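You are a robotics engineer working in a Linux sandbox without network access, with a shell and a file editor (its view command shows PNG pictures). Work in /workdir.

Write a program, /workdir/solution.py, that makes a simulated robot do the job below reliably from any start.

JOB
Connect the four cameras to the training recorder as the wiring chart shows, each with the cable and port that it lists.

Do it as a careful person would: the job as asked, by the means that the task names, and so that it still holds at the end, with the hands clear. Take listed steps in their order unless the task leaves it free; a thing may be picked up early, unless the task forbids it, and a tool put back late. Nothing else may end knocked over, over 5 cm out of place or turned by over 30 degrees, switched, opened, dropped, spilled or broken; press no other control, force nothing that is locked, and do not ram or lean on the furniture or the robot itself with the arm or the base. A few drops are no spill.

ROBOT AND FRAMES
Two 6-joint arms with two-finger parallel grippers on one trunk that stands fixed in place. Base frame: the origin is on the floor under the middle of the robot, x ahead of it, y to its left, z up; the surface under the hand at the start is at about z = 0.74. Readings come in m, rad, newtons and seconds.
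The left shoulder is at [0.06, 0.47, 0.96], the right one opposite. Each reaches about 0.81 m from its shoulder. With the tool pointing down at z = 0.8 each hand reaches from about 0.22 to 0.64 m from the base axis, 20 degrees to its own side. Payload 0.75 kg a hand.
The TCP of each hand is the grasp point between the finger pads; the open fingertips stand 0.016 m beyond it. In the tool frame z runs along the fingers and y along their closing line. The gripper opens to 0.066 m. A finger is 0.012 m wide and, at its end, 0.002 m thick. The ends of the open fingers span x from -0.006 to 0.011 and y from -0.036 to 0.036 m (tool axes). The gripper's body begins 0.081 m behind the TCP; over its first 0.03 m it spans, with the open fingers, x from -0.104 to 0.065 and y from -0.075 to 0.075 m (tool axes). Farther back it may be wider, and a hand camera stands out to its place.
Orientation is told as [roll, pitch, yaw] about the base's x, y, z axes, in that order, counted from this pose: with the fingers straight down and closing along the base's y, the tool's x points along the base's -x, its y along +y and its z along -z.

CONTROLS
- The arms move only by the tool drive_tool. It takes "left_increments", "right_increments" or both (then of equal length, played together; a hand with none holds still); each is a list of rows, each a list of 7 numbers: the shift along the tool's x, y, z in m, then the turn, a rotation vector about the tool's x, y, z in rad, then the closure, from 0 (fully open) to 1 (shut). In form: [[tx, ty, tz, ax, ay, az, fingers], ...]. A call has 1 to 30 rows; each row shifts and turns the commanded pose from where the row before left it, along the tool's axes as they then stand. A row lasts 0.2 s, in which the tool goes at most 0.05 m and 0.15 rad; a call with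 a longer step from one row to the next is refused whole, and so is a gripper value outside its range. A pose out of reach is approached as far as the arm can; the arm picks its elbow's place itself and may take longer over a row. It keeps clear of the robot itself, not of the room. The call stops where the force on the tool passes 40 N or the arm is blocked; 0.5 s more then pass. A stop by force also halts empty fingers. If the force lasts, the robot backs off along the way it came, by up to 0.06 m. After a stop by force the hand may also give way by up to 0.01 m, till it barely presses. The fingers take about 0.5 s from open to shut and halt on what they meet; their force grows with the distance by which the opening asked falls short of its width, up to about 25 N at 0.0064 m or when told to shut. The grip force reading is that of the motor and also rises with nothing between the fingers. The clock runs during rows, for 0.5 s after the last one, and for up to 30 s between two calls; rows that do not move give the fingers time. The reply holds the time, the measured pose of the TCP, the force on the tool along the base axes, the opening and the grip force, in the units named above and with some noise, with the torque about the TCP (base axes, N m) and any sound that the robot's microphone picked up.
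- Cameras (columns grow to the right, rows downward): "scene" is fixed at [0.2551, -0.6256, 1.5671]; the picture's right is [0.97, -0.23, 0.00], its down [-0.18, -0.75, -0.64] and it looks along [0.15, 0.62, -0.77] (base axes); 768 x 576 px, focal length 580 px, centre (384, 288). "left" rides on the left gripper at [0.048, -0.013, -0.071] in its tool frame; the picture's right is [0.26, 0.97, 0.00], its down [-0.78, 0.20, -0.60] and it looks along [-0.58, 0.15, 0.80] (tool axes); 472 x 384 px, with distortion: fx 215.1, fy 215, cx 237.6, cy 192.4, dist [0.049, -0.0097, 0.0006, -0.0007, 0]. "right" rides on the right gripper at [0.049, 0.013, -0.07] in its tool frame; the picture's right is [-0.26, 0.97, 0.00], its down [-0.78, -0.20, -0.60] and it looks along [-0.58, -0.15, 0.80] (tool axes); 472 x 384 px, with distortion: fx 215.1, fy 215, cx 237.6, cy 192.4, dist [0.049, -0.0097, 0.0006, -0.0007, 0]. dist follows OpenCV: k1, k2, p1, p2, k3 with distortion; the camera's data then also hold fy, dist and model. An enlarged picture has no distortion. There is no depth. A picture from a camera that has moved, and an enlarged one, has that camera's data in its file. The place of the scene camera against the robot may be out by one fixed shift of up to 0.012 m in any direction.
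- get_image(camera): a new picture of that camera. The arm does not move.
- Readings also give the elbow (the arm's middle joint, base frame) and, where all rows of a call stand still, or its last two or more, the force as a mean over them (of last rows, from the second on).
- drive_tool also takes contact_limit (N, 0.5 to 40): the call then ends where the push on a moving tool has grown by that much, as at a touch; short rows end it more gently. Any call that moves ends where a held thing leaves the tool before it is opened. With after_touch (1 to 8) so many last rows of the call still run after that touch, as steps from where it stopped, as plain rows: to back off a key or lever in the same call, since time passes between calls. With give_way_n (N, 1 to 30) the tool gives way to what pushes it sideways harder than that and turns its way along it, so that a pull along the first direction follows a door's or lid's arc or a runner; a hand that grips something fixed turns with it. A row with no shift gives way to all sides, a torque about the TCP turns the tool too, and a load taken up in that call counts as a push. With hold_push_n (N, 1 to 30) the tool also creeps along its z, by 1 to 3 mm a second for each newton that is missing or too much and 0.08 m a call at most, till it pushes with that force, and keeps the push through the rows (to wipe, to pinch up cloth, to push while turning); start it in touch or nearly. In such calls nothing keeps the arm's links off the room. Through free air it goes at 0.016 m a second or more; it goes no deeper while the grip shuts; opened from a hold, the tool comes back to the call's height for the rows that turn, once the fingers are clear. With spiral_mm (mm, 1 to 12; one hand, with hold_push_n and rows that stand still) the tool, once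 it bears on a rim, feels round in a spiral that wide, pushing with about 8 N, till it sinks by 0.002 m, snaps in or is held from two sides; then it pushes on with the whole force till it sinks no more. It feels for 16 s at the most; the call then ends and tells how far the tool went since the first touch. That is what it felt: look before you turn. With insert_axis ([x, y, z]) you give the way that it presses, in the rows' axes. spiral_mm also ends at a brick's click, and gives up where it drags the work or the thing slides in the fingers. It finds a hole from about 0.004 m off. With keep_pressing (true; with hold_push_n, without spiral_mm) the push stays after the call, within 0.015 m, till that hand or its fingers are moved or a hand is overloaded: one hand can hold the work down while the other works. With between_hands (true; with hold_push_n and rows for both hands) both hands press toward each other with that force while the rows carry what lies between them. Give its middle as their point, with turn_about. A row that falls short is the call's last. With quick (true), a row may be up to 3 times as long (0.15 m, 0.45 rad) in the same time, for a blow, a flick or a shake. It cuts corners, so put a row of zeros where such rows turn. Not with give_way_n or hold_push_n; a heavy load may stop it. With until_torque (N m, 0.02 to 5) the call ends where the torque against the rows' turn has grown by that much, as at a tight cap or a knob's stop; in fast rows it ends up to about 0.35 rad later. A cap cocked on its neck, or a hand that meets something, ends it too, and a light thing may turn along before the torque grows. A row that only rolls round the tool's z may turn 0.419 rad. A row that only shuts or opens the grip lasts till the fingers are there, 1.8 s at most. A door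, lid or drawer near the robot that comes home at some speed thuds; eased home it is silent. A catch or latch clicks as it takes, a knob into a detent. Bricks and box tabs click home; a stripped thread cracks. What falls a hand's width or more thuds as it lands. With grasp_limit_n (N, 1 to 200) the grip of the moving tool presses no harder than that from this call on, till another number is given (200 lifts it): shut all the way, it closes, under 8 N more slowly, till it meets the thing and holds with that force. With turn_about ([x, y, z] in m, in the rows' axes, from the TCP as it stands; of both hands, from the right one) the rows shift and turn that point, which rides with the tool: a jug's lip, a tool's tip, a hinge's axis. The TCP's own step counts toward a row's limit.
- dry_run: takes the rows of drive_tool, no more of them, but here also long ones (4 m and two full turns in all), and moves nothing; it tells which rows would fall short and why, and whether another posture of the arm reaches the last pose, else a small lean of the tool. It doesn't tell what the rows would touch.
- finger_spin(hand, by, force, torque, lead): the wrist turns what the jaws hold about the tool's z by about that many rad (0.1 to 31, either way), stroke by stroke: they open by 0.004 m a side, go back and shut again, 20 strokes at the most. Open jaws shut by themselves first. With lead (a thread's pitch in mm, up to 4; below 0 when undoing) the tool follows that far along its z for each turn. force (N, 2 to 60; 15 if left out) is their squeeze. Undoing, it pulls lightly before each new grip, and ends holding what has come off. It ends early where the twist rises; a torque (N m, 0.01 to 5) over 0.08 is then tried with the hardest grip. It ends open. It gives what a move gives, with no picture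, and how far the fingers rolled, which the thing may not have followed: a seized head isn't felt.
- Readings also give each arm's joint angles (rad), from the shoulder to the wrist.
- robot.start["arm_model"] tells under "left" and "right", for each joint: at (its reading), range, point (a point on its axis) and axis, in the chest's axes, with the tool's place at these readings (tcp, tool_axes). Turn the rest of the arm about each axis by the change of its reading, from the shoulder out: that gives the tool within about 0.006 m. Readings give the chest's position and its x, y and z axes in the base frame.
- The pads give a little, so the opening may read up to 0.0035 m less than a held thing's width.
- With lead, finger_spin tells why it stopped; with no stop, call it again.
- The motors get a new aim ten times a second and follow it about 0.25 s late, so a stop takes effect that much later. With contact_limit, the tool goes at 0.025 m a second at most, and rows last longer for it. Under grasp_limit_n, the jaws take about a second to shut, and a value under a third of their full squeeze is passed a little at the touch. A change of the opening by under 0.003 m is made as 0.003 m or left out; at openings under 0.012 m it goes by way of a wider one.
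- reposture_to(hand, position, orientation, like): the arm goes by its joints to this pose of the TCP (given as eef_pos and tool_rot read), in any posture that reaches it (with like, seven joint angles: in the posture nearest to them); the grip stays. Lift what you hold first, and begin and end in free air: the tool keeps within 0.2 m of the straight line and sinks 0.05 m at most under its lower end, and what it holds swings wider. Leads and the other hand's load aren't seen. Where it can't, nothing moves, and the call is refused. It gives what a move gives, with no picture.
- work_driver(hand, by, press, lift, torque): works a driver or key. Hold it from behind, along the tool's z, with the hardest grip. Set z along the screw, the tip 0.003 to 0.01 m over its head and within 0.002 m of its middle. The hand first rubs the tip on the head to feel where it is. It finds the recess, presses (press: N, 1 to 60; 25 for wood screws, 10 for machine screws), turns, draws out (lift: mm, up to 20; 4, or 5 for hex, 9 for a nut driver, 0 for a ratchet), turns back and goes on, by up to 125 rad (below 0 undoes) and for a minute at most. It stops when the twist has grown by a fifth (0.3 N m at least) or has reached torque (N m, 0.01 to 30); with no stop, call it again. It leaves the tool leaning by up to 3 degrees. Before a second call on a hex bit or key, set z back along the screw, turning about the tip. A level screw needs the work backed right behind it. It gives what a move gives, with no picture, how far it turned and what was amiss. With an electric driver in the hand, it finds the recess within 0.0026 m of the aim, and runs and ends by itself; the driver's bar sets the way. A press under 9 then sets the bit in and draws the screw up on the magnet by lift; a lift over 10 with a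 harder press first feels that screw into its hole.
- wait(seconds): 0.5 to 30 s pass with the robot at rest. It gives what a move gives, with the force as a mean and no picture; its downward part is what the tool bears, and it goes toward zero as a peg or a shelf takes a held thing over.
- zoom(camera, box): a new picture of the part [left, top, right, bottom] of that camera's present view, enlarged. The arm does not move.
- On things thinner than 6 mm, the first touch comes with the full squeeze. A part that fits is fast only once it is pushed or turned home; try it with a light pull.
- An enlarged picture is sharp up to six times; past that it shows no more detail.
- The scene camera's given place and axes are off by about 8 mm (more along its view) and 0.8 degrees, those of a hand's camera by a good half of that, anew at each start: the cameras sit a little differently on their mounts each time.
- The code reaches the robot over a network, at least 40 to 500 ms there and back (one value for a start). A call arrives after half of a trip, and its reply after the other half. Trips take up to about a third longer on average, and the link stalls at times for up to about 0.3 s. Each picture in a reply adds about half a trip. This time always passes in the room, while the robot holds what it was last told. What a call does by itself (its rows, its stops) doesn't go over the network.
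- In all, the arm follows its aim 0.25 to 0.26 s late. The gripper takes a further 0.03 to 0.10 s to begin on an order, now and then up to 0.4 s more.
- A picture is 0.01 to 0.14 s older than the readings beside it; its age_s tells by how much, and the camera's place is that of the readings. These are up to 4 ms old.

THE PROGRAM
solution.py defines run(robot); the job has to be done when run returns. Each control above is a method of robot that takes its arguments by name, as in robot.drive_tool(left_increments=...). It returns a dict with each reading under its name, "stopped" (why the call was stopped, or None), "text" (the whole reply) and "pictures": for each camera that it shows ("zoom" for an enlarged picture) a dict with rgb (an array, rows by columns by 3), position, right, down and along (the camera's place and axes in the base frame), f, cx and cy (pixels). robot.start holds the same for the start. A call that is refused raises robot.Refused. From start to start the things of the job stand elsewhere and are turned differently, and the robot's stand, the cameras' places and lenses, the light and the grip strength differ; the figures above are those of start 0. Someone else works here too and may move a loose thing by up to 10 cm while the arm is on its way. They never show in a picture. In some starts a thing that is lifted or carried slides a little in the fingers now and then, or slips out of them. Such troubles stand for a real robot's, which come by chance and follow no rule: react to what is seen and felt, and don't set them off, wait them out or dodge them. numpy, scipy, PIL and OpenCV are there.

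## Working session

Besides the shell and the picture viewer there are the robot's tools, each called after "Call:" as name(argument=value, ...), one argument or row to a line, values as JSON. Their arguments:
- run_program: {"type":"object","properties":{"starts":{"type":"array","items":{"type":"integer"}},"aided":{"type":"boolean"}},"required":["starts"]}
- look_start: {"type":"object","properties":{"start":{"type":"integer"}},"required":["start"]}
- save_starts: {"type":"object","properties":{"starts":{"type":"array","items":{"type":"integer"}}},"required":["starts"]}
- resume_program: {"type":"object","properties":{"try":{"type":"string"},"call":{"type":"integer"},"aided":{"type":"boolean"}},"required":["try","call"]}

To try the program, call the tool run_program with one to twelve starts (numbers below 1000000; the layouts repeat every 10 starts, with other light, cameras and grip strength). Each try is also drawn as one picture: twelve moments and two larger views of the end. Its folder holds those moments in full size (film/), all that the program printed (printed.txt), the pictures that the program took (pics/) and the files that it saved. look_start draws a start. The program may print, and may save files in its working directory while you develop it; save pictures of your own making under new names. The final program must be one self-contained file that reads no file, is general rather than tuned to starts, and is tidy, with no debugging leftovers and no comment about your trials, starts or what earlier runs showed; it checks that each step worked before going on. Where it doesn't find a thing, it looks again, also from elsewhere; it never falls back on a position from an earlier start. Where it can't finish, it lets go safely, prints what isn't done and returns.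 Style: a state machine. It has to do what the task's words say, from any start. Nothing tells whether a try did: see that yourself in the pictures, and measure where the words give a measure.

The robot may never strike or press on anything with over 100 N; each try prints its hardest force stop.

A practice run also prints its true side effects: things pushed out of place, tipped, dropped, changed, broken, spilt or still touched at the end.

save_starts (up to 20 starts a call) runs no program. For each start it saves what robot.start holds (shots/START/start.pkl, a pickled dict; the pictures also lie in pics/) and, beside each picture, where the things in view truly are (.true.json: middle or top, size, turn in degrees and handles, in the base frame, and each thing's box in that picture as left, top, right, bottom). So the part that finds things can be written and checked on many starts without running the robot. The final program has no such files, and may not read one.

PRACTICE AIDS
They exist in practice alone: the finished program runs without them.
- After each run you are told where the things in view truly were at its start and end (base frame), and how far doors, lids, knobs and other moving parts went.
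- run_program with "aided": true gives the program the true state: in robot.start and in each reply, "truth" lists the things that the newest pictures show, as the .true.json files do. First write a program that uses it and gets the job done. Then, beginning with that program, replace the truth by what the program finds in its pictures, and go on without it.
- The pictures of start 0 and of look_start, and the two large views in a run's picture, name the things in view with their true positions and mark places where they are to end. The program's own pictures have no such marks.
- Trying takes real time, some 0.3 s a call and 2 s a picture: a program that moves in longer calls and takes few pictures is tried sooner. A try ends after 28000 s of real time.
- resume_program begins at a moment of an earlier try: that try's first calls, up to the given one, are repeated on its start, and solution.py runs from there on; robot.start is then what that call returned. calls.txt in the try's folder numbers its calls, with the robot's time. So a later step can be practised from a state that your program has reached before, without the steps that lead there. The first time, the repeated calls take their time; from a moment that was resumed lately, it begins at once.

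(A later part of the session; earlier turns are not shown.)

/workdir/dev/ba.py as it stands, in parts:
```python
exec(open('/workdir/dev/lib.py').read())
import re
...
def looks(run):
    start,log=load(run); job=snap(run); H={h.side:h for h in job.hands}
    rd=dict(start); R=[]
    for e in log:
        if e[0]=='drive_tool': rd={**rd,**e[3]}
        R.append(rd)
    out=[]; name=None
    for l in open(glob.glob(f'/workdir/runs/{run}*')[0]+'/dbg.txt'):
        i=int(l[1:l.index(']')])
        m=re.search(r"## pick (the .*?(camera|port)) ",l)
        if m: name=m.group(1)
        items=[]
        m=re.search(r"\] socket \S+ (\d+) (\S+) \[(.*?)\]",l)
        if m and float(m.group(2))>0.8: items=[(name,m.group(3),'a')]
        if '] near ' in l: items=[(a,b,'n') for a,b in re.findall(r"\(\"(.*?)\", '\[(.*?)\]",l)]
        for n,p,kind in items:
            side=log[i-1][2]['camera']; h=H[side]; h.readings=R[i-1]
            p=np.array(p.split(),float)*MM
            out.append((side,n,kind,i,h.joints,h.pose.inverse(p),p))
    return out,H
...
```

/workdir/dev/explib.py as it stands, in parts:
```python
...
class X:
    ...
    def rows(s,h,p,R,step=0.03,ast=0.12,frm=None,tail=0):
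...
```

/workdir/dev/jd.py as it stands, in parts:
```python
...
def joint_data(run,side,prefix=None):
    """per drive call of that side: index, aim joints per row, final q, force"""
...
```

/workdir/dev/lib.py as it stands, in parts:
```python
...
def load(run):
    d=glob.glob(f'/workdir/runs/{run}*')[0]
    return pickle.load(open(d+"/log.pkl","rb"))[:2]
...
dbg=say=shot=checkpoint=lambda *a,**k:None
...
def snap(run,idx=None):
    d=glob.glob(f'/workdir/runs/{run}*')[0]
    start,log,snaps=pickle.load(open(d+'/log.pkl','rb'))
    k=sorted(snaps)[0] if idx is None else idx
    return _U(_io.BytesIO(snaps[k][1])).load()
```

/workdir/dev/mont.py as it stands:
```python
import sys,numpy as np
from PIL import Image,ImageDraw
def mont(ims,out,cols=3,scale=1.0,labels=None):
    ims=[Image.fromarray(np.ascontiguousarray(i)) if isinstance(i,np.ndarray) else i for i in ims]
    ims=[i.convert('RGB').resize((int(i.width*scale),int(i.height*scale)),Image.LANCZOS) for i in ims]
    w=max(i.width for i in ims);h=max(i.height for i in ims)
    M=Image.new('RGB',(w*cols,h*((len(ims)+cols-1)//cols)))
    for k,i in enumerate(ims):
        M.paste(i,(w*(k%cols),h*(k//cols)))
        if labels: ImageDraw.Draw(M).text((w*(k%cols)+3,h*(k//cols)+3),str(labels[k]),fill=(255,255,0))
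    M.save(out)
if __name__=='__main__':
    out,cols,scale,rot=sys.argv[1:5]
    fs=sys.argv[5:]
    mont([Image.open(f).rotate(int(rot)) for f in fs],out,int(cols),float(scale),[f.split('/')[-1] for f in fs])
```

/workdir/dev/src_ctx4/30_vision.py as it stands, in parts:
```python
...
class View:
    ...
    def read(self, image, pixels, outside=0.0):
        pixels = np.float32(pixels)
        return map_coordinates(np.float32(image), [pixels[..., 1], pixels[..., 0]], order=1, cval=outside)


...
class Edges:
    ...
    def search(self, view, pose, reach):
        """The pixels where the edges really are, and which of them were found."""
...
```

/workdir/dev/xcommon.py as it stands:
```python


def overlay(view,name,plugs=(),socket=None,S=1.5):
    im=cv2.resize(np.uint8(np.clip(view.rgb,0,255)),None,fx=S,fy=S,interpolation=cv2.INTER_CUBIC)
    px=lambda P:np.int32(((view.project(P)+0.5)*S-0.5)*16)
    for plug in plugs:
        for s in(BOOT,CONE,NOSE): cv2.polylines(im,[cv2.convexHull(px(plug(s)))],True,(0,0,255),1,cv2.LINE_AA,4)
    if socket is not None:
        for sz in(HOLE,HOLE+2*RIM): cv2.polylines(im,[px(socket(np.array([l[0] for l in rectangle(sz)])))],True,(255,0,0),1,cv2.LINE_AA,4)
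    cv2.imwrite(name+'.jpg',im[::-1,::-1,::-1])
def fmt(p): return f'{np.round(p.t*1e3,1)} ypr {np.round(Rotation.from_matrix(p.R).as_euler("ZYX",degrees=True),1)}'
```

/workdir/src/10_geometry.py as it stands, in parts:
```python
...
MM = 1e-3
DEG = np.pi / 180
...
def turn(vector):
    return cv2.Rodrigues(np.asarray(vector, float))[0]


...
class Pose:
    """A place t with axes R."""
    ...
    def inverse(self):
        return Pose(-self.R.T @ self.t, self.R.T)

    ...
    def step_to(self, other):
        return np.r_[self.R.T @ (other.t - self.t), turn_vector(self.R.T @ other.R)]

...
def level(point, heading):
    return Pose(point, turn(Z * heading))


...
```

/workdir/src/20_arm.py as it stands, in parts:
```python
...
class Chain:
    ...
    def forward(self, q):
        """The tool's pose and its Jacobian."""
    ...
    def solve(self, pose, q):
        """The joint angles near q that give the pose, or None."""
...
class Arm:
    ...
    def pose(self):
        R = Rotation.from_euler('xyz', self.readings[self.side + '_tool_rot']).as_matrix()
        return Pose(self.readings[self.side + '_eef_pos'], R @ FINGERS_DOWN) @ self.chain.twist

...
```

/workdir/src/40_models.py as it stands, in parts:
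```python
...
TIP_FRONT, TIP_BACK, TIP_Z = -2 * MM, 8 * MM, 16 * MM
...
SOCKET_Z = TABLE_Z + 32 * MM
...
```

```bash
cd /workdir; cat > /tmp/a.py <<'EOF'
exec(open('/workdir/dev/jd.py').read().split("if __name__")[0])
np.set_printoptions(precision=0,suppress=True,linewidth=220,formatter={'float':lambda x:f'{x:4.0f}'})
for run,side,a,b in (('028_start15','left',719,728),('028_start0','right',119,127),('028_start0','right',371,381),('028_start0','right',400,407)):
    D=joint_data(run,side); prev=None; print(run)
    for d in D:
        if a<=d['i']<=b and not d['stopped']:
            tau=d['J'].T@np.r_[d['F'],d['M']]
            print(d['i'],'dq',(d['q']-prev['q'])*1e3,'lead',(d['A'][-1]-d['q'])*1e3,'-tau*10',-tau*10,d['F'],d['M']*100)
        prev=d
EOF
python3 /tmp/a.py
```

```text
028_start15
719 dq [  -5   11   -3   -3   -7    5] lead [  -8   11  -10    4    2   -6] -tau*10 [   1    2  -21   -4  -17   -1] [  -7    7    3] [  -7    7    9]
720 dq [  -4    2   -5    5   -1  -11] lead [ -16   13  -32   -2    5   -5] -tau*10 [  -1  -31  -68  -12  -40   -1] [ -17   16    1] [ -23    4   -2]
721 dq [  -2    4   -8   -1    2   -1] lead [ -18   12  -31    1    6   -9] -tau*10 [  -9  -29  -70  -13  -42   -0] [ -19   17    2] [ -16    2   -7]
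722 dq [  -0    6  -14    4   13   -5] lead [ -20   11  -28   -1   -4   -9] -tau*10 [ -19  -32  -82  -16  -50    0] [ -24   19    3] [ -11  -12   -7]
723 dq [  -0    2   -6    2    8  -10] lead [ -24   -9  -25  -12   -6    3] -tau*10 [ -20  -67  -94  -19  -49    1] [ -21   16   -3] [  21   23   -4]
724 dq [  -2    0   -3    5    0   -6] lead [ -28  -10  -31  -23   -1   -1] -tau*10 [ -30  -68  -91  -25  -44   -1] [ -22   14   -4] [ -21   40    0]
725 dq [   0    1   -5   -1    6   -2] lead [ -38  -15  -32  -25  -10   -5] -tau*10 [ -43  -96 -131  -31  -64    0] [ -32   21   -6] [ -15   11  -11]
726 dq [  -0    1   -3    2    3   -7] lead [ -44  -18  -37  -36  -10   -0] -tau*10 [ -52  -97 -128  -33  -61    0] [ -32   19   -6] [  -9   13   -9]
028_start0
119 dq [   4    5   -6  -23   -6   25] lead [   2   14   -7    3   -6    4] -tau*10 [  -2   15  -30   -0  -17    0] [ -11   -1   10] [ -18   22   -2]
120 dq [   0    5  -18   16   22  -14] lead [  -7    4  -16   18   -7  -17] -tau*10 [  -1  -22  -65   -2  -26    0] [ -16   -2    1] [   7  -18    7]
121 dq [  -2    3   -6   19    7  -21] lead [  -6    5  -20    6   -8   -5] -tau*10 [  -3  -24  -84   -2  -34    1] [ -21   -3    3] [  10  -20    9]
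122 dq [  -3    0   -2   18    2  -22] lead [  -4   -3  -20  -13  -15   14] -tau*10 [  -8  -27  -76   -4  -34   -1] [ -18   -0    2] [   2   42   -6]
123 dq [  -1    0   -2    5    1   -8] lead [  -7   -6  -26   -1  -20   -0] -tau*10 [  -9  -51 -109   -4  -43    1] [ -24   -2   -3] [  16   -1   11]
124 dq [   1    2   -2  -10   -1   13] lead [ -11  -12  -32   13  -24  -22] -tau*10 [  -5  -56 -119   -6  -50   -1] [ -25   -3   -2] [  14   29   -5]
125 dq [  -3   -2   -1   19    0  -21] lead [  -8  -12  -39  -18  -31   13] -tau*10 [ -10  -68 -156   -5  -64    0] [ -35   -3   -2] [  10    5    7]
126 dq [   2    1   -2  -11    3   15] lead [ -14  -18  -44   12  -39  -24] -tau*10 [ -16  -75 -173   -8  -70   -1] [ -39   -2   -2] [  22    4    1]
028_start0
371 dq [  -8    2    3  -35  -10   35] lead [  -0   14   -2   23   10  -24] -tau*10 [   1    8    1   -0   -1   -0] [  -1   -1    2] [  10   13    4]
372 dq [  -2    3  -12   43    3  -46] lead [  -7    5  -17   19    8  -27] -tau*10 [  -0  -18  -49   -8   -4   -1] [ -11   -5    1] [ -14   13  -23]
373 dq [  -3    3   -5    6   -1   -9] lead [  -7    4  -19   26    8  -34] -tau*10 [  -6  -26  -56   -7   -2    0] [ -12   -4   -0] [ -21   11  -10]
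374 dq [  -2   -0   -3   16   -1  -19] lead [  -8    7  -21   16    8  -24] -tau*10 [  -9  -24  -55   -7   -0    1] [ -12   -4    0] [ -16   12   -1]
375 dq [  -3   -1   -7   46   -2  -51] lead [  -8    1  -14  -34   10   25] -tau*10 [  -6  -30  -60   -8   -1    0] [ -12   -5   -1] [  -3   20    1]
376 dq [  -3    0   -9   39    1  -32] lead [ -12   -3  -18  -29    8    7] -tau*10 [ -21  -36  -71  -12    3   -2] [ -17   -2   -1] [ -12   40  -26]
377 dq [  -2    1   -3   10   -0  -14] lead [ -16   -7  -28   -4   10  -11] -tau*10 [ -23  -43  -92  -12    0    0] [ -22   -5   -1] [  -9   18   -1]
378 dq [  -1    0   -5   31    1  -27] lead [ -20  -10  -31  -27   11    1] -tau*10 [ -30  -43 -101  -15    2   -1] [ -25   -5    0] [  -1   39  -10]
379 dq [  -1    0   -6   29    1  -24] lead [ -24  -13  -35  -29   10   -2] -tau*10 [ -41  -49 -117  -19    1   -2] [ -30   -4    1] [ -21   43  -38]
380 dq [  -1    1   -3   15    0   -9] lead [ -28  -17  -43  -18   12  -18] -tau*10 [ -40  -50 -127  -20    2   -2] [ -32   -6    1] [  27   52   -9]
381 dq [  -1    0   -6   40    2  -44] lead [ -30  -19  -45  -47   10   19] -tau*10 [ -36  -79 -161  -21   -6    0] [ -36  -10   -3] [  18   31   15]
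028_start0
400 dq [   1    9  -11   11    5  -17] lead [   0   11   -7  -11   -0   15] -tau*10 [   2    7  -20   -3   -6   -1] [  -6   -4    5] [ -15   -2  -18]
401 dq [  -6    4  -15   52   -2  -56] lead [  -8    3  -14  -14   -3   11] -tau*10 [  -4  -12  -48   -7   -4   -0] [ -12   -5    3] [ -21    1  -15]
402 dq [  -4    4   -8   12   -2  -13] lead [ -10    4  -16  -12   -3    3] -tau*10 [  -7   -9  -67   -9   -6   -0] [ -18   -7    6] [ -14    1  -11]
403 dq [  -4    1   -3   -1   -4   -4] lead [ -10    7  -21   -2   -1   -5] -tau*10 [ -13   -2  -56   -9   -3   -2] [ -17   -5    7] [ -20    7  -33]
404 dq [  -1    1   -1   -5   -1    3] lead [ -11    7  -25   10   -1  -17] -tau*10 [ -11    3  -69  -11   -7   -2] [ -22   -7   10] [ -18    0  -36]
405 dq [  -5   -1   -3   17   -6  -24] lead [  -8    1  -22   -6    7    4] -tau*10 [ -13  -15  -60   -8   -2   -0] [ -16   -4    3] [ -25   -3  -19]
406 dq [  -3    1   -7   27   -1  -30] lead [ -13   -4  -23  -19    4   10] -tau*10 [ -20  -21  -70  -11    0   -1] [ -19   -4    3] [ -20   17  -30]
407 dq [  -2    1   -2   10   -2   -9] lead [   1   -3   -5    7    0   -8] -tau*10 [  -4   -0  -14   -2    0   -0] [  -4   -1    2] [   7    5    0]
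```

```bash
cd /workdir; cat > /tmp/a.py <<'EOF'
exec(open('/workdir/dev/jd.py').read().split("if __name__")[0])
np.set_printoptions(precision=1,suppress=True,linewidth=220)
for run,side in (('028_start15','left'),('028_start15','right'),('028_start0','right'),('028_start0','left')):
    D=[d for d in joint_data(run,side) if not d['stopped'] and d['q'][4]>0.3 and np.abs(d['A'][-1]-d['q']).max()<0.09]
    def P(J,h):
        if h=='pos': return np.linalg.pinv(J[:3].T)
        if h=='full': return np.linalg.inv(J.T)[:3]
        if h=='three': return np.c_[np.linalg.inv(J[:3,:3].T),np.zeros((3,3))]
        return np.linalg.solve(J@J.T+h*h*np.eye(6),J)[:3]
    for h in ('pos','full','three',0.03,0.1):
        A=[];b=[]
        for d in D:
            p=P(d['J'],h); lead=d['A'][-1]-d['q']
            A.append(np.c_[p*lead,p,p*d['J'][2]]); b.append(-d['F'])
        A=np.vstack(A); b=np.concatenate(b); w=np.ones(len(b))
        for _ in range(5):
            x=np.linalg.lstsq(A*w[:,None],b*w,rcond=None)[0]; r=b-A@x; w=1/np.sqrt(1+(r/3)**2)
        print(run,side,len(D),h,'rms',round(r.std(),2),'K',x[:6],'c',x[6:12],'g',x[12:])
EOF
python3 /tmp/a.py | cut -c1-200
```

```text
028_start15 left 311 pos rms 4.72 K [     73.4     107.8     351.7     179.8     229.7 -131430.9] c [  0.3  -0.8  -2.7  -1.   -1.7 555.7] g [-5.2e-04 -1.3e-01 -1.2e+01  1.1e+01  2.9e-01 -1.6e+08]
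028_start15 left 311 full rms 5.02 K [ 95.  110.  137.5  13.6 -76.8 -16.4] c [ 0.8 -0.5 -3.9 -1.3  0.2 -1.3] g [    -0.      -2.2    -15.7     -5.5     -7.6 -10998.2]
028_start15 left 311 three rms 5.76 K [ 29.3  91.8 192.    0.   -0.    0. ] c [-0.1 -1.2 -5.4  0.   0.   0. ] g [  0.   -0.7 -16.9   0.    0.    0. ]
028_start15 left 311 0.03 rms 4.99 K [102.5 113.9 149.1  16.4 -75.8 -18.3] c [ 0.9 -0.7 -4.1 -1.5  0.2 -1.4] g [     0.      -2.5    -16.4     -5.4     -7.9 -10953.3]
028_start15 left 311 0.1 rms 5.07 K [144.3 131.9 247.3  25.8 -47.8 -19. ] c [ 1.6 -1.9 -5.9 -2.5 -0.2 -2.3] g [    -0.      -4.4    -22.2     -8.6    -12.5 -12912.4]
028_start15 right 155 pos rms 5.52 K [   35.    122.6   261.7    27.3   149.5 43561.9] c [  -0.3  -10.   -13.4    1.1   -6.5 2734.9] g [        0.        -18.        -57.6        67.5        -9.7 -258
028_start15 right 155 full rms 7.06 K [-18.9  71.7  56.4   0.7  -5.1  -0.8] c [ 0.  -3.6 -3.2  0.3 -0.2 -0.1] g [   -0.     -8.7    -6.1     4.6     5.4 10788.3]
028_start15 right 155 three rms 7.63 K [-29.   67.8  52.6  -0.   -0.    0. ] c [-0.3 -3.  -6.1  0.   0.   0. ] g [  0.   -5.5 -13.7   0.    0.    0. ]
028_start15 right 155 0.03 rms 7.07 K [-19.5  74.2  59.5   0.2  -4.   -0.6] c [ 0.  -3.7 -3.2  0.3 -0.3 -0.1] g [    0.     -8.8    -5.9     3.5     5.5 11806.8]
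028_start15 right 155 0.1 rms 7.01 K [-19.6  83.8  87.3  -8.5   0.1   1.1] c [-0.6 -4.9 -6.6  1.3 -1.   0.4] g [   -0.    -10.2   -14.6   -11.3     6.6 18061.9]
028_start0 right 464 pos rms 4.26 K [   96.1   116.8   259.4    70.5   261.9 57573.8] c [  -0.6   -2.8   -7.6    2.4   -3.3 5515.3] g [-3.6e-05 -4.2e+00 -3.1e+01  5.2e+01  3.0e+01 -2.0e+08]
028_start0 right 464 full rms 4.83 K [ 23.3 113.4 102.1  -2.2 -47.4   1.6] c [ 1.7 -7.3 -5.  -1.8  0.2 -2. ] g [  -0.   -16.5  -18.     6.3  -19.2 6065.8]
028_start0 right 464 three rms 5.24 K [ 26.6 117.2 116.   -0.    0.   -0. ] c [ 0.1 -6.8 -6.1  0.   0.   0. ] g [  0.  -13.6 -18.2   0.    0.    0. ]
028_start0 right 464 0.03 rms 4.78 K [ 24.  118.6 108.4  -3.9 -46.1   2.7] c [ 1.8 -7.7 -5.3 -1.8  0.1 -2. ] g [   0.   -17.4  -18.9    5.8  -19.8 6133.6]
028_start0 right 464 0.1 rms 4.7 K [ 52.4 153.1 161.3 -15.  -48.2   3. ] c [  2.8 -11.9  -8.4  -3.   -0.1  -3.2] g [   0.   -25.6  -28.3    2.1  -25.1 5198.5]
028_start0 left 96 pos rms 3.57 K [  -27.2    97.    309.2   -72.6   257.2 45783.8] c [   0.8   -1.4   -5.3   -1.3   -0.9 3070.9] g [ 1.6e-06 -3.8e+00 -2.2e+01  5.7e+00  2.3e+01 -3.8e+08]
028_start0 left 96 full rms 3.56 K [ 13.9 116.4  99.2 -21.4 -66.1   1.3] c [ 1.3 -3.5 -1.6 -0.9 -0.  -1.5] g [    0.     -9.3    -3.1    17.4     9.9 13031.7]
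028_start0 left 96 three rms 4.53 K [  3.5  99.9 153.7   0.   -0.   -0. ] c [-0.1 -2.2 -1.   0.   0.   0. ] g [ 0.  -7.6 -3.7  0.   0.   0. ]
028_start0 left 96 0.03 rms 3.57 K [ 13.7 120.5 105.7 -21.8 -61.2   1.6] c [ 1.2 -3.5 -1.6 -0.9 -0.  -1.4] g [    0.     -9.4    -3.1    16.4     9.6 12347.2]
028_start0 left 96 0.1 rms 3.96 K [ 19.4 141.2 178.9 -25.3 -28.6   1.2] c [ 0.9 -3.4 -1.5 -0.4  0.  -1.1] g [  -0.   -10.2   -4.1    7.7    6.2 8525. ]
```

```bash
cd /workdir; cat > dev/ba2.py <<'EOF'
exec(open('/workdir/dev/lib.py').read())
import re,time
from scipy.optimize import least_squares
def looks(run):
    start,log=load(run); job=snap(run); H={h.side:h for h in job.hands}
    rd=dict(start); R=[]
    for e in log:
        if e[0]=='drive_tool': rd={**rd,**e[3]}
        R.append(rd)
    out=[]; name=None
    for l in open(glob.glob(f'/workdir/runs/{run}*')[0]+'/dbg.txt'):
        i=int(l[1:l.index(']')])
        m=re.search(r"## pick (the .*?(camera|port)) ",l)
        if m: name=m.group(1)
        items=[]
        m=re.search(r"\] socket \S+ (\d+) (\S+) \[(.*?)\] ypr \[(.*?)\]",l)
        if m and float(m.group(2))>0.8: items=[(name,m.group(3),m.group(4),'a')]
        if '] near ' in l: items=[(a,b,c,'n') for a,b,c in re.findall(r"\(\"(.*?)\", '\[(.*?)\] ypr \[(.*?)\]",l)]
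        for n,p,r,kind in items:
            side=log[i-1][2]['camera']; h=H[side]; h.readings=R[i-1]
            p=Pose(np.array(p.split(),float)*MM,Rotation.from_euler('ZYX',np.array(r.split(),float),degrees=True).as_matrix())
            out.append((side,n,kind,i,h.joints,h.pose.inverse@p))
    return out,H
tips=Pose(Z*TIP_Z)
for run in sys.argv[1:]:
  L,H=looks(run); names=sorted({d[1] for d in L}); N=len(names)
  for mode in ('all','sag','near'):
    def res(x,D,detail=False):
        out=[];rows=[]
        for side,n,kind,i,q,seen in D:
            p=x[:15] if side=='left' else x[15:30]; ch=H[side].chain
            dq=p[:6]*DEG
            if mode=='sag': dq=dq+np.r_[0,p[12],p[13],p[14],p[14],0]*DEG*(ch.forward(q)[1][2]-ch.forward(q)[1][2].mean()*0)/np.array([1,.4,.3,.1,.1,1])
            P=ch.forward(q+dq)[0]@tips@Pose(p[6:9]*MM,turn(p[9:12]*DEG))@tips.inverse@seen
            k=names.index(n); s=x[30+3*k:33+3*k]
            e=level([s[0]*MM,s[1]*MM,SOCKET_Z+x[-2]*MM],(s[2]+x[-1])*DEG).step_to(P)
            e=np.r_[e[:3]/MM,e[3:]/DEG]; rows.append(e)
            out.append(e/np.r_[[0.7]*3,[0.6]*3] if kind=='n' else e[:3]/0.4)
        if detail: return np.array(rows)
        pri=np.tile([2.5]*6+[0.7]*3+[0.5]*3+[1.5]*3,2)
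        return np.r_[np.concatenate(out),x[:30]/pri,x[32:30+3*N:3]/0.7,x[-2]/3]
    x0=np.r_[np.zeros(30),np.array([[*(next((H[d[0]].chain.forward(d[4])[0]@d[5]).t[:2] for d in L if d[1]==n)/MM),0] for n in names]).ravel(),0,0]
    D=[d for d in L if mode!='near' or d[2]=='n']
    s=least_squares(res,x0,args=(D,),loss='soft_l1'); x=s.x; e=res(x,L,True); near=np.array([d[2]=='n' for d in L])
    print(run,mode,'cost',round(s.cost,1),'rms near',np.sqrt((e[near]**2).mean(0)),'align',np.sqrt((e[~near,:3]**2).mean(0)),'z',round(x[-2],1),'yaw',round(x[-1],1),x[32:30+3*N:3])
    print('    L',x[:15],'\n    R',x[15:30])
  print('   ',[(n[4:7]+n[-4:],np.round(x[30+3*k:32+3*k]).tolist()) for k,n in enumerate(names)])
EOF
python3 dev/ba2.py 028_start15 028_start0 | cut -c1-250
```

```text
028_start15 all cost 36.7 rms near [0.3 0.7 0.7 0.3 0.3 0.2] align [0.3 0.2 0.2] z -0.0 yaw 1.2 [ 0.  -0.2  0.2 -0.4  0.9 -0.2  0.2 -0.3]
    L [-1.2 -0.1  0.   3.5  1.2  0.5  1.1  0.1 -0.1 -0.4  1.  -0.  -0.   0.   0. ] 
    R [ 1.   0.7 -0.7 -3.1  0.3 -0.5 -0.1  0.2 -0.2 -0.1  0.3 -0.  -0.   0.  -0. ]
028_start15 sag cost 34.6 rms near [0.3 0.3 0.7 0.3 0.4 0.2] align [0.3 0.2 0.2] z -0.2 yaw 1.0 [ 0.  -0.2  0.3 -0.4  1.1 -0.3  0.2 -0.3]
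    L [-1.1  0.4 -0.5  3.6  1.2  0.4  0.9  0.  -0.3 -0.4  0.9 -0.   0.2 -0.3  0.1] 
    R [ 1.2 -0.2  0.1 -3.6  0.3  0.2 -0.1  0.1  0.1 -0.2  0.5  0.  -0.4  0.3 -0.1]
028_start15 near cost 10.1 rms near [0.2 0.2 0.5 0.2 0.3 0.2] align [0.7 1.2 0.8] z -1.9 yaw 0.8 [ 0.1 -0.2  0.1 -0.4  0.7 -0.2  0.3 -0.3]
    L [-1.2  0.5 -0.7  4.   1.1 -0.1 -0.1 -0.1 -0.1 -0.3  0.9  0.   0.  -0.  -0. ] 
    R [ 0.8  0.7 -0.5 -2.7  0.2 -0.6 -0.   0.1  0.1  0.   0.1 -0.  -0.  -0.   0. ]
    [('gremera', [515.0, 241.0]), ('greport', [513.0, 60.0]), ('oramera', [515.0, -229.0]), ('oraport', [513.0, -47.0]), ('purmera', [516.0, -367.0]), ('purport', [513.0, 25.0]), ('redmera', [517.0, 378.0]), ('redport', [514.0, -11.0])]
028_start0 all cost 26.6 rms near [0.5 0.4 0.7 0.3 0.3 0.1] align [0.3 0.2 0.3] z -0.2 yaw -0.3 [ 0.3  0.  -0.2 -0.2  0.1 -0.   0.3 -0.2]
    L [ 0.1  0.6 -0.8  0.7  1.7 -0.2  0.   0.  -0.  -0.   0.5  0.  -0.   0.  -0. ] 
    R [ 0.4 -0.4  0.7 -0.5  1.4  0.4  0.4  0.   0.5 -0.4  0.4  0.   0.   0.   0. ]
028_start0 sag cost 22.5 rms near [0.3 0.4 0.7 0.3 0.3 0.1] align [0.2 0.2 0.2] z -2.2 yaw -0.3 [ 0.3  0.1 -0.2 -0.2  0.  -0.   0.2 -0.1]
    L [-0.1  1.2 -1.   0.4  1.5 -0.3  0.   0.   0.   0.   0.4  0.   0.3 -0.1 -0.4] 
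    R [ 0.4  0.7 -0.3 -0.6  1.4  0.8  0.4  0.   0.2 -0.5  0.4  0.   0.5 -0.7  0.4]
028_start0 near cost 8.1 rms near [0.2 0.3 0.4 0.2 0.2 0.1] align [2.  1.6 1.3] z -0.8 yaw 0.0 [ 0.4  0.1 -0.2 -0.2 -0.2  0.   0.3 -0.1]
    L [-0.3  0.7 -0.8  0.6  1.6  0.   0.   0.   0.  -0.   0.6 -0.   0.  -0.   0. ] 
    R [-0.2  0.3 -0.5  0.2  1.1 -0.9 -0.1 -0.  -0.  -0.5  0.4 -0.  -0.  -0.   0. ]
    [('gremera', [464.0, 193.0]), ('greport', [461.0, 13.0]), ('oramera', [464.0, -276.0]), ('oraport', [461.0, -94.0]), ('purmera', [463.0, -414.0]), ('purport', [461.0, -23.0]), ('redmera', [465.0, 329.0]), ('redport', [461.0, -59.0])]
```

```bash
cd /workdir/runs/028_start0/v; p(){ ls | awk -F_ -v a=$1 '$1+0>=a' | head -1; }; python3 ../../../dev/mont.py /tmp/m.png 4 0.62 0 $(p 412) $(p 415) $(p 420) $(p 452) $(p 494) $(p 509) $(p 556) $(p 558) $(p 580) $(p 615) $(p 706) $(p 708)
```

```text
(no output)
```

View /tmp/m.png

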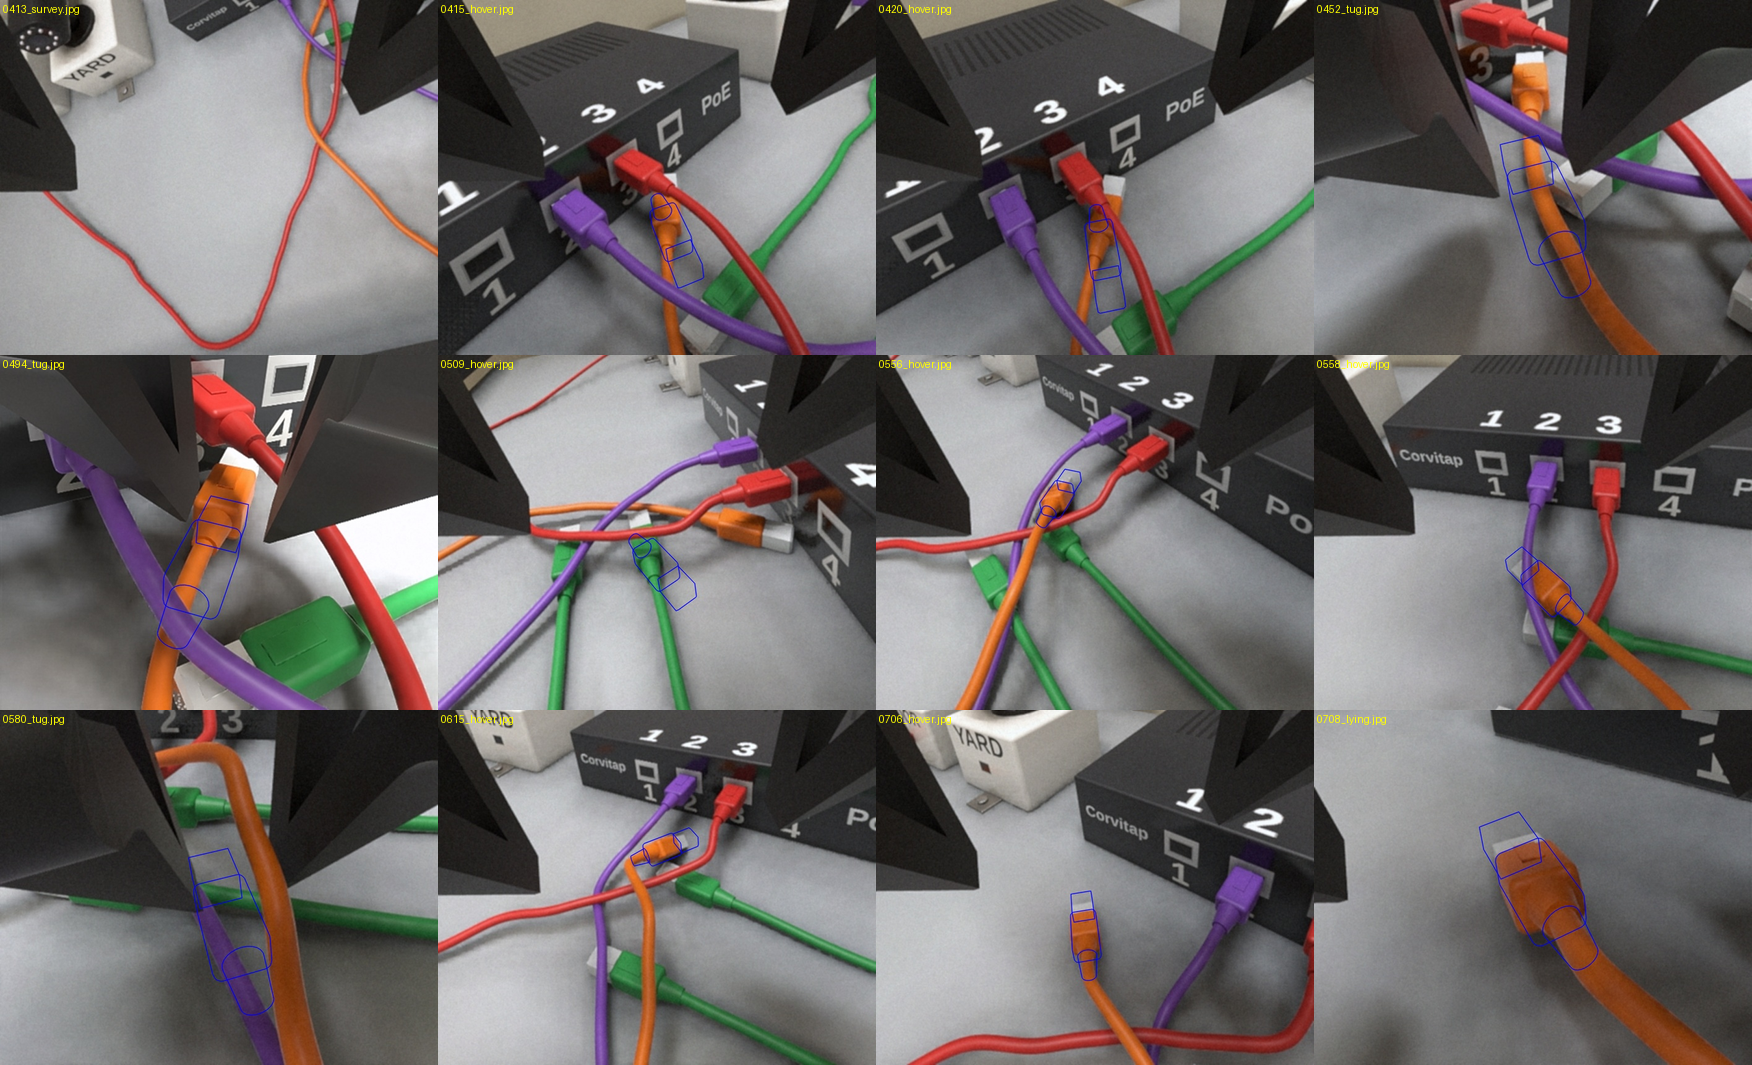

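```bash
cd /workdir && wc -l src/*.py && cat dev/build.sh && cat src/10_geometry.py src/20_arm.py
```

```text
   90 src/10_geometry.py
  238 src/20_arm.py
  146 src/30_vision.py
  294 src/40_models.py
  165 src/50_hand.py
  173 src/55_plan.py
  432 src/60_job.py
 1538 total
#!/bin/bash
# usage: build.sh [extra-files...]   (RESUME="('022_start0',120)" in the environment to resume)
cd /workdir; cat src/[1-6]*.py dev/xcommon.py "$@" dev/logwrap.py > solution.py
[ -n "$RESUME" ] && echo "RESUME=$RESUME" >> solution.py
python3 -m py_compile solution.py
"""Wire the cameras to the recorder as the wall chart shows."""
from itertools import islice, product

import cv2
import numpy as np
from scipy.ndimage import gaussian_filter1d, map_coordinates
from scipy.spatial import cKDTree
from scipy.spatial.transform import Rotation

MM = 1e-3
DEG = np.pi / 180
X, Y, Z = np.eye(3)
TABLE_Z = 0.74
FINGERS_DOWN = np.diag([-1.0, 1.0, -1.0])


# ---------------------------------------------------------------- geometry

def turn(vector):
    return cv2.Rodrigues(np.asarray(vector, float))[0]


def turn_vector(matrix):
    return Rotation.from_matrix(matrix).as_rotvec()


def unit(vectors):
    return vectors / (np.linalg.norm(vectors, axis=-1, keepdims=True) + 1e-12)


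def wrap(angle):
    return (angle + np.pi) % (2 * np.pi) - np.pi


def orthonormal(matrix):
    u, _, vt = np.linalg.svd(matrix)
    return u @ vt


class Pose:
    """A place t with axes R."""

    def __init__(self, t=(0, 0, 0), R=np.eye(3)):
        self.t, self.R = np.array(t, float), np.array(R, float)

    def __matmul__(self, other):
        return Pose(self.R @ other.t + self.t, self.R @ other.R)

    def __call__(self, points):
        return np.asarray(points) @ self.R.T + self.t

    @property
    def inverse(self):
        return Pose(-self.R.T @ self.t, self.R.T)

    @property
    def heading(self):
        return np.arctan2(self.R[1, 0], self.R[0, 0])

    def shifted(self, offset):
        return Pose(self.t + offset, self.R)

    def nudged(self, step):
        """Shift by step[:3] and turn by step[3:], both in the pose's own axes."""
        return self @ Pose(step[:3], turn(step[3:]))

    def step_to(self, other):
        return np.r_[self.R.T @ (other.t - self.t), turn_vector(self.R.T @ other.R)]

    def distance(self, other):
        step = self.step_to(other)
        return np.linalg.norm(step[:3]), np.linalg.norm(step[3:])

    def line_to(self, other, stride, swing):
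        """Poses along the straight way to other, which is the last of them."""
        length, angle = self.distance(other)
        count = max(1, int(np.ceil(max(length / stride, angle / swing))))
        step = self.step_to(other)
        return [self.nudged(step * (i + 1) / count) for i in range(count)]


def level(point, heading):
    return Pose(point, turn(Z * heading))


def tool_pose(point, heading=0.0, tilt=0.0):
    """The tool facing along heading, its fingers tilted forward from straight down."""
    return Pose(point, turn(Z * heading) @ turn(-Y * tilt) @ FINGERS_DOWN)


# ---------------------------------------------------------------- arms

FULL_OPENING = 0.066
JOINTS = [0, 1, 3, 4, 5, 6]
UPPER_ARM, UPPER_ARM_LEAN, FOREARM, WRIST_TO_TCP = 0.3059, 0.196, 0.3, 0.1997
LONGEST_REACH = 0.597
JOINT_STIFFNESS = np.array([172, 150, 220, 50, 100, 42])


class Chain:
    """Kinematics of one arm. The real tool is turned by twist from the one that is read."""

    def __init__(self, model, chest):
        self.zero = np.array(model['at'])[JOINTS]
        self.limits = np.array(model['range'])[JOINTS]
        self.points = chest(np.array(model['point'])[JOINTS])
        self.axes = unit(np.array(model['axis'])[JOINTS] @ chest.R.T)
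        self.tool = chest @ Pose(model['tcp'], orthonormal(np.array(model['tool_axes']).T))
        self.shoulder, self.twist = self.points[1], Pose()

    def forward(self, q):
        """The tool's pose and its Jacobian."""
        R, t, axes, points = np.eye(3), np.zeros(3), [], []
        for axis, point, angle in zip(self.axes, self.points, q - self.zero):
            axes.append(R @ axis)
            points.append(R @ point + t)
            joint = turn(axis * angle)
            t, R = t + R @ (point - joint @ point), R @ joint
        tool = Pose(t, R) @ self.tool @ self.twist
        return tool, np.vstack([np.cross(axes, tool.t - np.array(points)).T, np.transpose(axes)])

    def solve(self, pose, q):
        """The joint angles near q that give the pose, or None."""
        for _ in range(30):
            tool, J = self.forward(q)
            error = np.r_[pose.t - tool.t, turn_vector(pose.R @ tool.R.T)]
            if np.abs(error).max() < 1e-5:
                return q
            step = np.linalg.solve(J.T @ J + 1e-6 * np.eye(6), J.T @ error)
            q = q + step * min(1.0, 0.4 / np.abs(step).max())
        return None

    def posture(self, pose, spare=0.0):
        """The elbow-up joint angles for the pose, or None if it is not within easy reach."""
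        pose = pose @ self.twist.inverse
        x, y, z = pose(-Z * WRIST_TO_TCP) - self.shoulder
        length, azimuth, slope = np.linalg.norm([x, y, z]), np.arctan2(y, x), np.arctan2(np.hypot(x, y), z)
        if length > LONGEST_REACH - spare or np.hypot(x, y) < 0.12:
            return None
        upper = slope - np.arccos((UPPER_ARM ** 2 + length ** 2 - FOREARM ** 2) / (2 * UPPER_ARM * length))
        fore = slope + np.arccos((FOREARM ** 2 + length ** 2 - UPPER_ARM ** 2) / (2 * FOREARM * length))
        R, way = (turn(Z * azimuth) @ turn(Y * fore)).T @ pose.R, np.sign(self.axes[0, 2])
        q = np.array([way * azimuth, upper - UPPER_ARM_LEAN, fore - upper + UPPER_ARM_LEAN,
                      way * np.arctan2(R[1, 2], R[0, 2]), np.arccos(np.clip(R[2, 2], -1, 1)),
                      way * np.arctan2(R[2, 1], -R[2, 0])])
        room = np.minimum(q - self.limits[:, 0], self.limits[:, 1] - q).min()
        return q if room > 0.05 + 10 * spare and q[4] > 0.04 and abs(q[3]) < 2.8 else None

    def swing(self, start, goal, stride):
        """Poses along the straight way to the goal, turning the way round that the wrist can."""
        headings = []
        for pose in (start, goal):
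            x, y, _ = pose(-Z * WRIST_TO_TCP) - self.shoulder
            azimuth = np.arctan2(y, x)
            headings.append(azimuth + wrap(np.arctan2(-pose.R[0, 1], pose.R[1, 1]) - azimuth))
        sweep = headings[1] - headings[0]
        step = start.step_to(Pose(goal.t, turn(-Z * sweep) @ goal.R))
        count = int(max(np.linalg.norm(step[:3]) / stride, (abs(sweep) + np.linalg.norm(step[3:])) / 0.12)) + 1
        poses = [start.nudged(step * (i + 1) / count) for i in range(count)]
        return [Pose(pose.t, turn(Z * sweep * (i + 1) / count) @ pose.R) for i, pose in enumerate(poses)]


class Arm:
    """One arm with its gripper. Its joints are soft and stick within a band around their aim,
    so a fine move leads each joint by the edge of that band, and by more where it has to push."""

    def __init__(self, robot, side, readings):
        self.robot, self.side, self.readings = robot, side, readings
        self.sign = 1 if side == 'left' else -1
        chest = Pose(readings['chest position'], np.array(readings['chest axes']).T)
        self.chain = Chain(readings['arm_model'][side], chest)
        self.aim = self.pose
        self.closure = float(np.clip(1 - self.width / FULL_OPENING, 0, 1))
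        self.upper_edge = np.array([3, 5, 7, 3, 0, 2]) * 1e-3
        self.shoulder_play = 0.074
        self.strain, self.heard = np.zeros(6), ''

    @property
    def pose(self):
        R = Rotation.from_euler('xyz', self.readings[self.side + '_tool_rot']).as_matrix()
        return Pose(self.readings[self.side + '_eef_pos'], R @ FINGERS_DOWN) @ self.chain.twist

    @property
    def joints(self):
        rough = np.array(self.readings[self.side + '_joint angles'])[JOINTS]
        fine = self.chain.solve(self.pose, rough)
        return rough if fine is None else fine

    @property
    def width(self):
        return self.readings[self.side + '_width']

    @property
    def lead(self):
        """How far each joint's aim is ahead of the joint."""
        q = self.joints
        aimed = self.chain.solve(self.aim, q)
        return self.upper_edge.copy() if aimed is None else aimed - q

    def lever(self, q):
        return max(0.25, abs(self.chain.forward(q)[1][2, 1]))

    def band(self, q):
        """The width of each joint's band; the shoulder's grows with the arm's weight on it."""
        return np.array([0.005, self.shoulder_play * self.lever(q), 0.011, 0.004, 0.005, 0.004])

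    def correct(self, twist):
        """Take note that the tool is really turned by so much more (its own axes)."""
        self.chain.twist, self.aim = (pose @ Pose(R=turn(twist)) for pose in (self.chain.twist, self.aim))

    def drive(self, aims, rest=0):
        """Pass through the aims, then rest for some rows; True if nothing stopped the arm."""
        aims = [pose for a, b in zip([self.aim] + aims, aims) for pose in a.line_to(b, 0.045, 0.14)]
        aims += (aims[-1:] or [self.aim]) * rest
        for first in range(0, len(aims), 30):
            rows = []
            for aim in aims[first:first + 30]:
                step = np.round(self.aim.step_to(aim).reshape(2, 3) @ self.chain.twist.R.T, 4)
                rows.append([*map(float, step.ravel()), self.closure])
                self.aim = self.aim.nudged((step @ self.chain.twist.R).ravel())
            reply = self.robot.drive_tool(**{self.side + '_increments': rows})
            self.readings.update(reply)
            self.heard += reply.get('heard') or ''
            if self.readings['stopped']:
                self.aim, self.strain = self.pose, np.zeros(6)
                return False
        return True

    def open_to(self, width, rest=3):
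        self.closure = round(float(np.clip(1 - width / FULL_OPENING, 0, 1)), 3)
        self.drive([], rest)

    def brace(self, force, at):
        """Set the joints' strain for a force (base axes) at a point of the tool; gives the Jacobian."""
        J = self.chain.forward(self.joints)[1]
        self.strain = J.T @ np.r_[force, np.cross(self.pose.R @ at, force)] / JOINT_STIFFNESS
        return J

    def press(self, force, at):
        """Push from where the tool is. The friction of shoulder and elbow would swell
        the force reading past its limit, so those two are not led all the way to their edge."""
        q, J = self.joints, self.brace(force, at)
        yielding = np.sign(np.linalg.solve(J, np.r_[force, 0, 0, 0])) * self.band(q) / 2
        yielding[1:3] /= max(1, np.linalg.norm(np.linalg.solve(J.T, yielding * JOINT_STIFFNESS)[:3]) / 9)
        return self.drive([self.chain.forward(q + self.upper_edge - self.band(q) / 2 + yielding + self.strain)[0]], 1)

    def follow(self, poses, force=np.zeros(3), at=np.zeros(3), rest=1):
        """Pass through the poses, pushing with a force at a point of the tool.
        Gives the joints' planned path, or None if the arm was stopped."""
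        path, aims = [self.joints], []
        lead = np.clip(self.lead - self.strain, self.upper_edge - self.band(path[0]), self.upper_edge)
        self.brace(force, at)
        for pose in poses:
            q = self.chain.solve(pose, path[-1])
            if q is None:
                return None
            step = q - path[-1]
            before, lead = lead, np.where(np.abs(step) > 2e-4, self.upper_edge - (step < 0) * self.band(q), lead)
            if not aims and np.abs(lead - before).max() > 0.02:
                aims.append(self.chain.forward(path[-1] + lead + self.strain)[0])
            aims.append(self.chain.forward(q + lead + self.strain)[0])
            path.append(q)
        return np.array(path) if self.drive(aims, rest) else None

    def move(self, poses):
        """Follow the poses through free air, and learn from where the joints come to rest."""
        path = self.follow(poses)
        if path is not None:
            self.learn_band(path)
        return path is not None

    def glide(self, goal, stride=0.012):
        return self.move(self.pose.line_to(goal, stride, 0.08))

    def learn_band(self, path):
        """A joint that has surely moved one way at last rests at that edge of its band."""
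        q, lead, steps = self.joints, self.lead, np.diff(path, axis=0)
        way, band = np.sign(steps[-1]), self.band(q)
        onward = np.cumprod(steps[::-1] * way > -2e-4, axis=0)
        run = (steps[::-1] * way * onward).sum(0)
        sure = (run > 0.004 + band / 3) | (onward[-1] > 0) & (run > 1e-3) & ((q - path[0]) * way > 2e-3)
        edge = np.where(sure, lead + (way < 0) * band, np.clip(self.upper_edge, lead, lead + band))
        if sure[1] and way[1] < 0:
            self.shoulder_play = np.clip(self.shoulder_play - 0.6 * (edge - self.upper_edge)[1] / self.lever(q), 0.03, 0.13)
            edge[1] = self.upper_edge[1]
        self.upper_edge = np.clip(self.upper_edge + 0.75 * (edge - self.upper_edge), -0.05, 0.05)

    def place(self, goal, tolerance=1.2 * MM, tries=3):
        """Bring the tool's reading close to the goal; False if something stops it."""
        for _ in range(tries):
            if not self.glide(goal):
                return False
            length, angle = self.pose.distance(goal)
            if length < tolerance and angle < tolerance * 20:
                break
        return True

    def touch_down(self):
        """Sink until the fingertips rest on something."""
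        for _ in range(9):
            start = self.pose
            self.follow([start.shifted(-Z * drop * MM) for drop in (2, 4)], -Z * 2)
            if self.pose.t[2] > start.t[2] - 1.5 * MM:
                break
        self.press(np.zeros(3), np.zeros(3))


# ---------------------------------------------------------------- keeping clear

def lattice(xs, ys, zs):
    return np.stack(np.meshgrid(xs, ys, zs), -1).reshape(-1, 3)


GRIPPER = np.vstack([
    lattice([-30, 30], np.linspace(-75, 75, 7), [-75, -110]),
    lattice([-95], [-28, 0, 28], [-105]), lattice([-105], [-28, 0, 28], [-130]), lattice([-62], [-20, 20], [-90]),
    lattice([65], [-25, 0, 25], [-68, -92]), lattice([-42, 42], [-42, 0, 42], [-150, -200, -240]),
    lattice([-2, 8], [-14, 14], [16]), lattice([-11, 14], [-26, 26], [-12]), lattice([-20, 20], [-38, 38], [-40])]) * MM
STAND = (Pose(), [-1, -1, 0], [0.168, 1, 0.89])


def clearance(boxes, points):
    """How far the points stay out of the boxes, each given by a pose and two corners."""
    gaps = []
    for pose, low, high in boxes:
        local = (points - pose.t) @ pose.R
        gaps.append(np.maximum(low - local, local - high).max(1).min())
    return min(gaps)
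```

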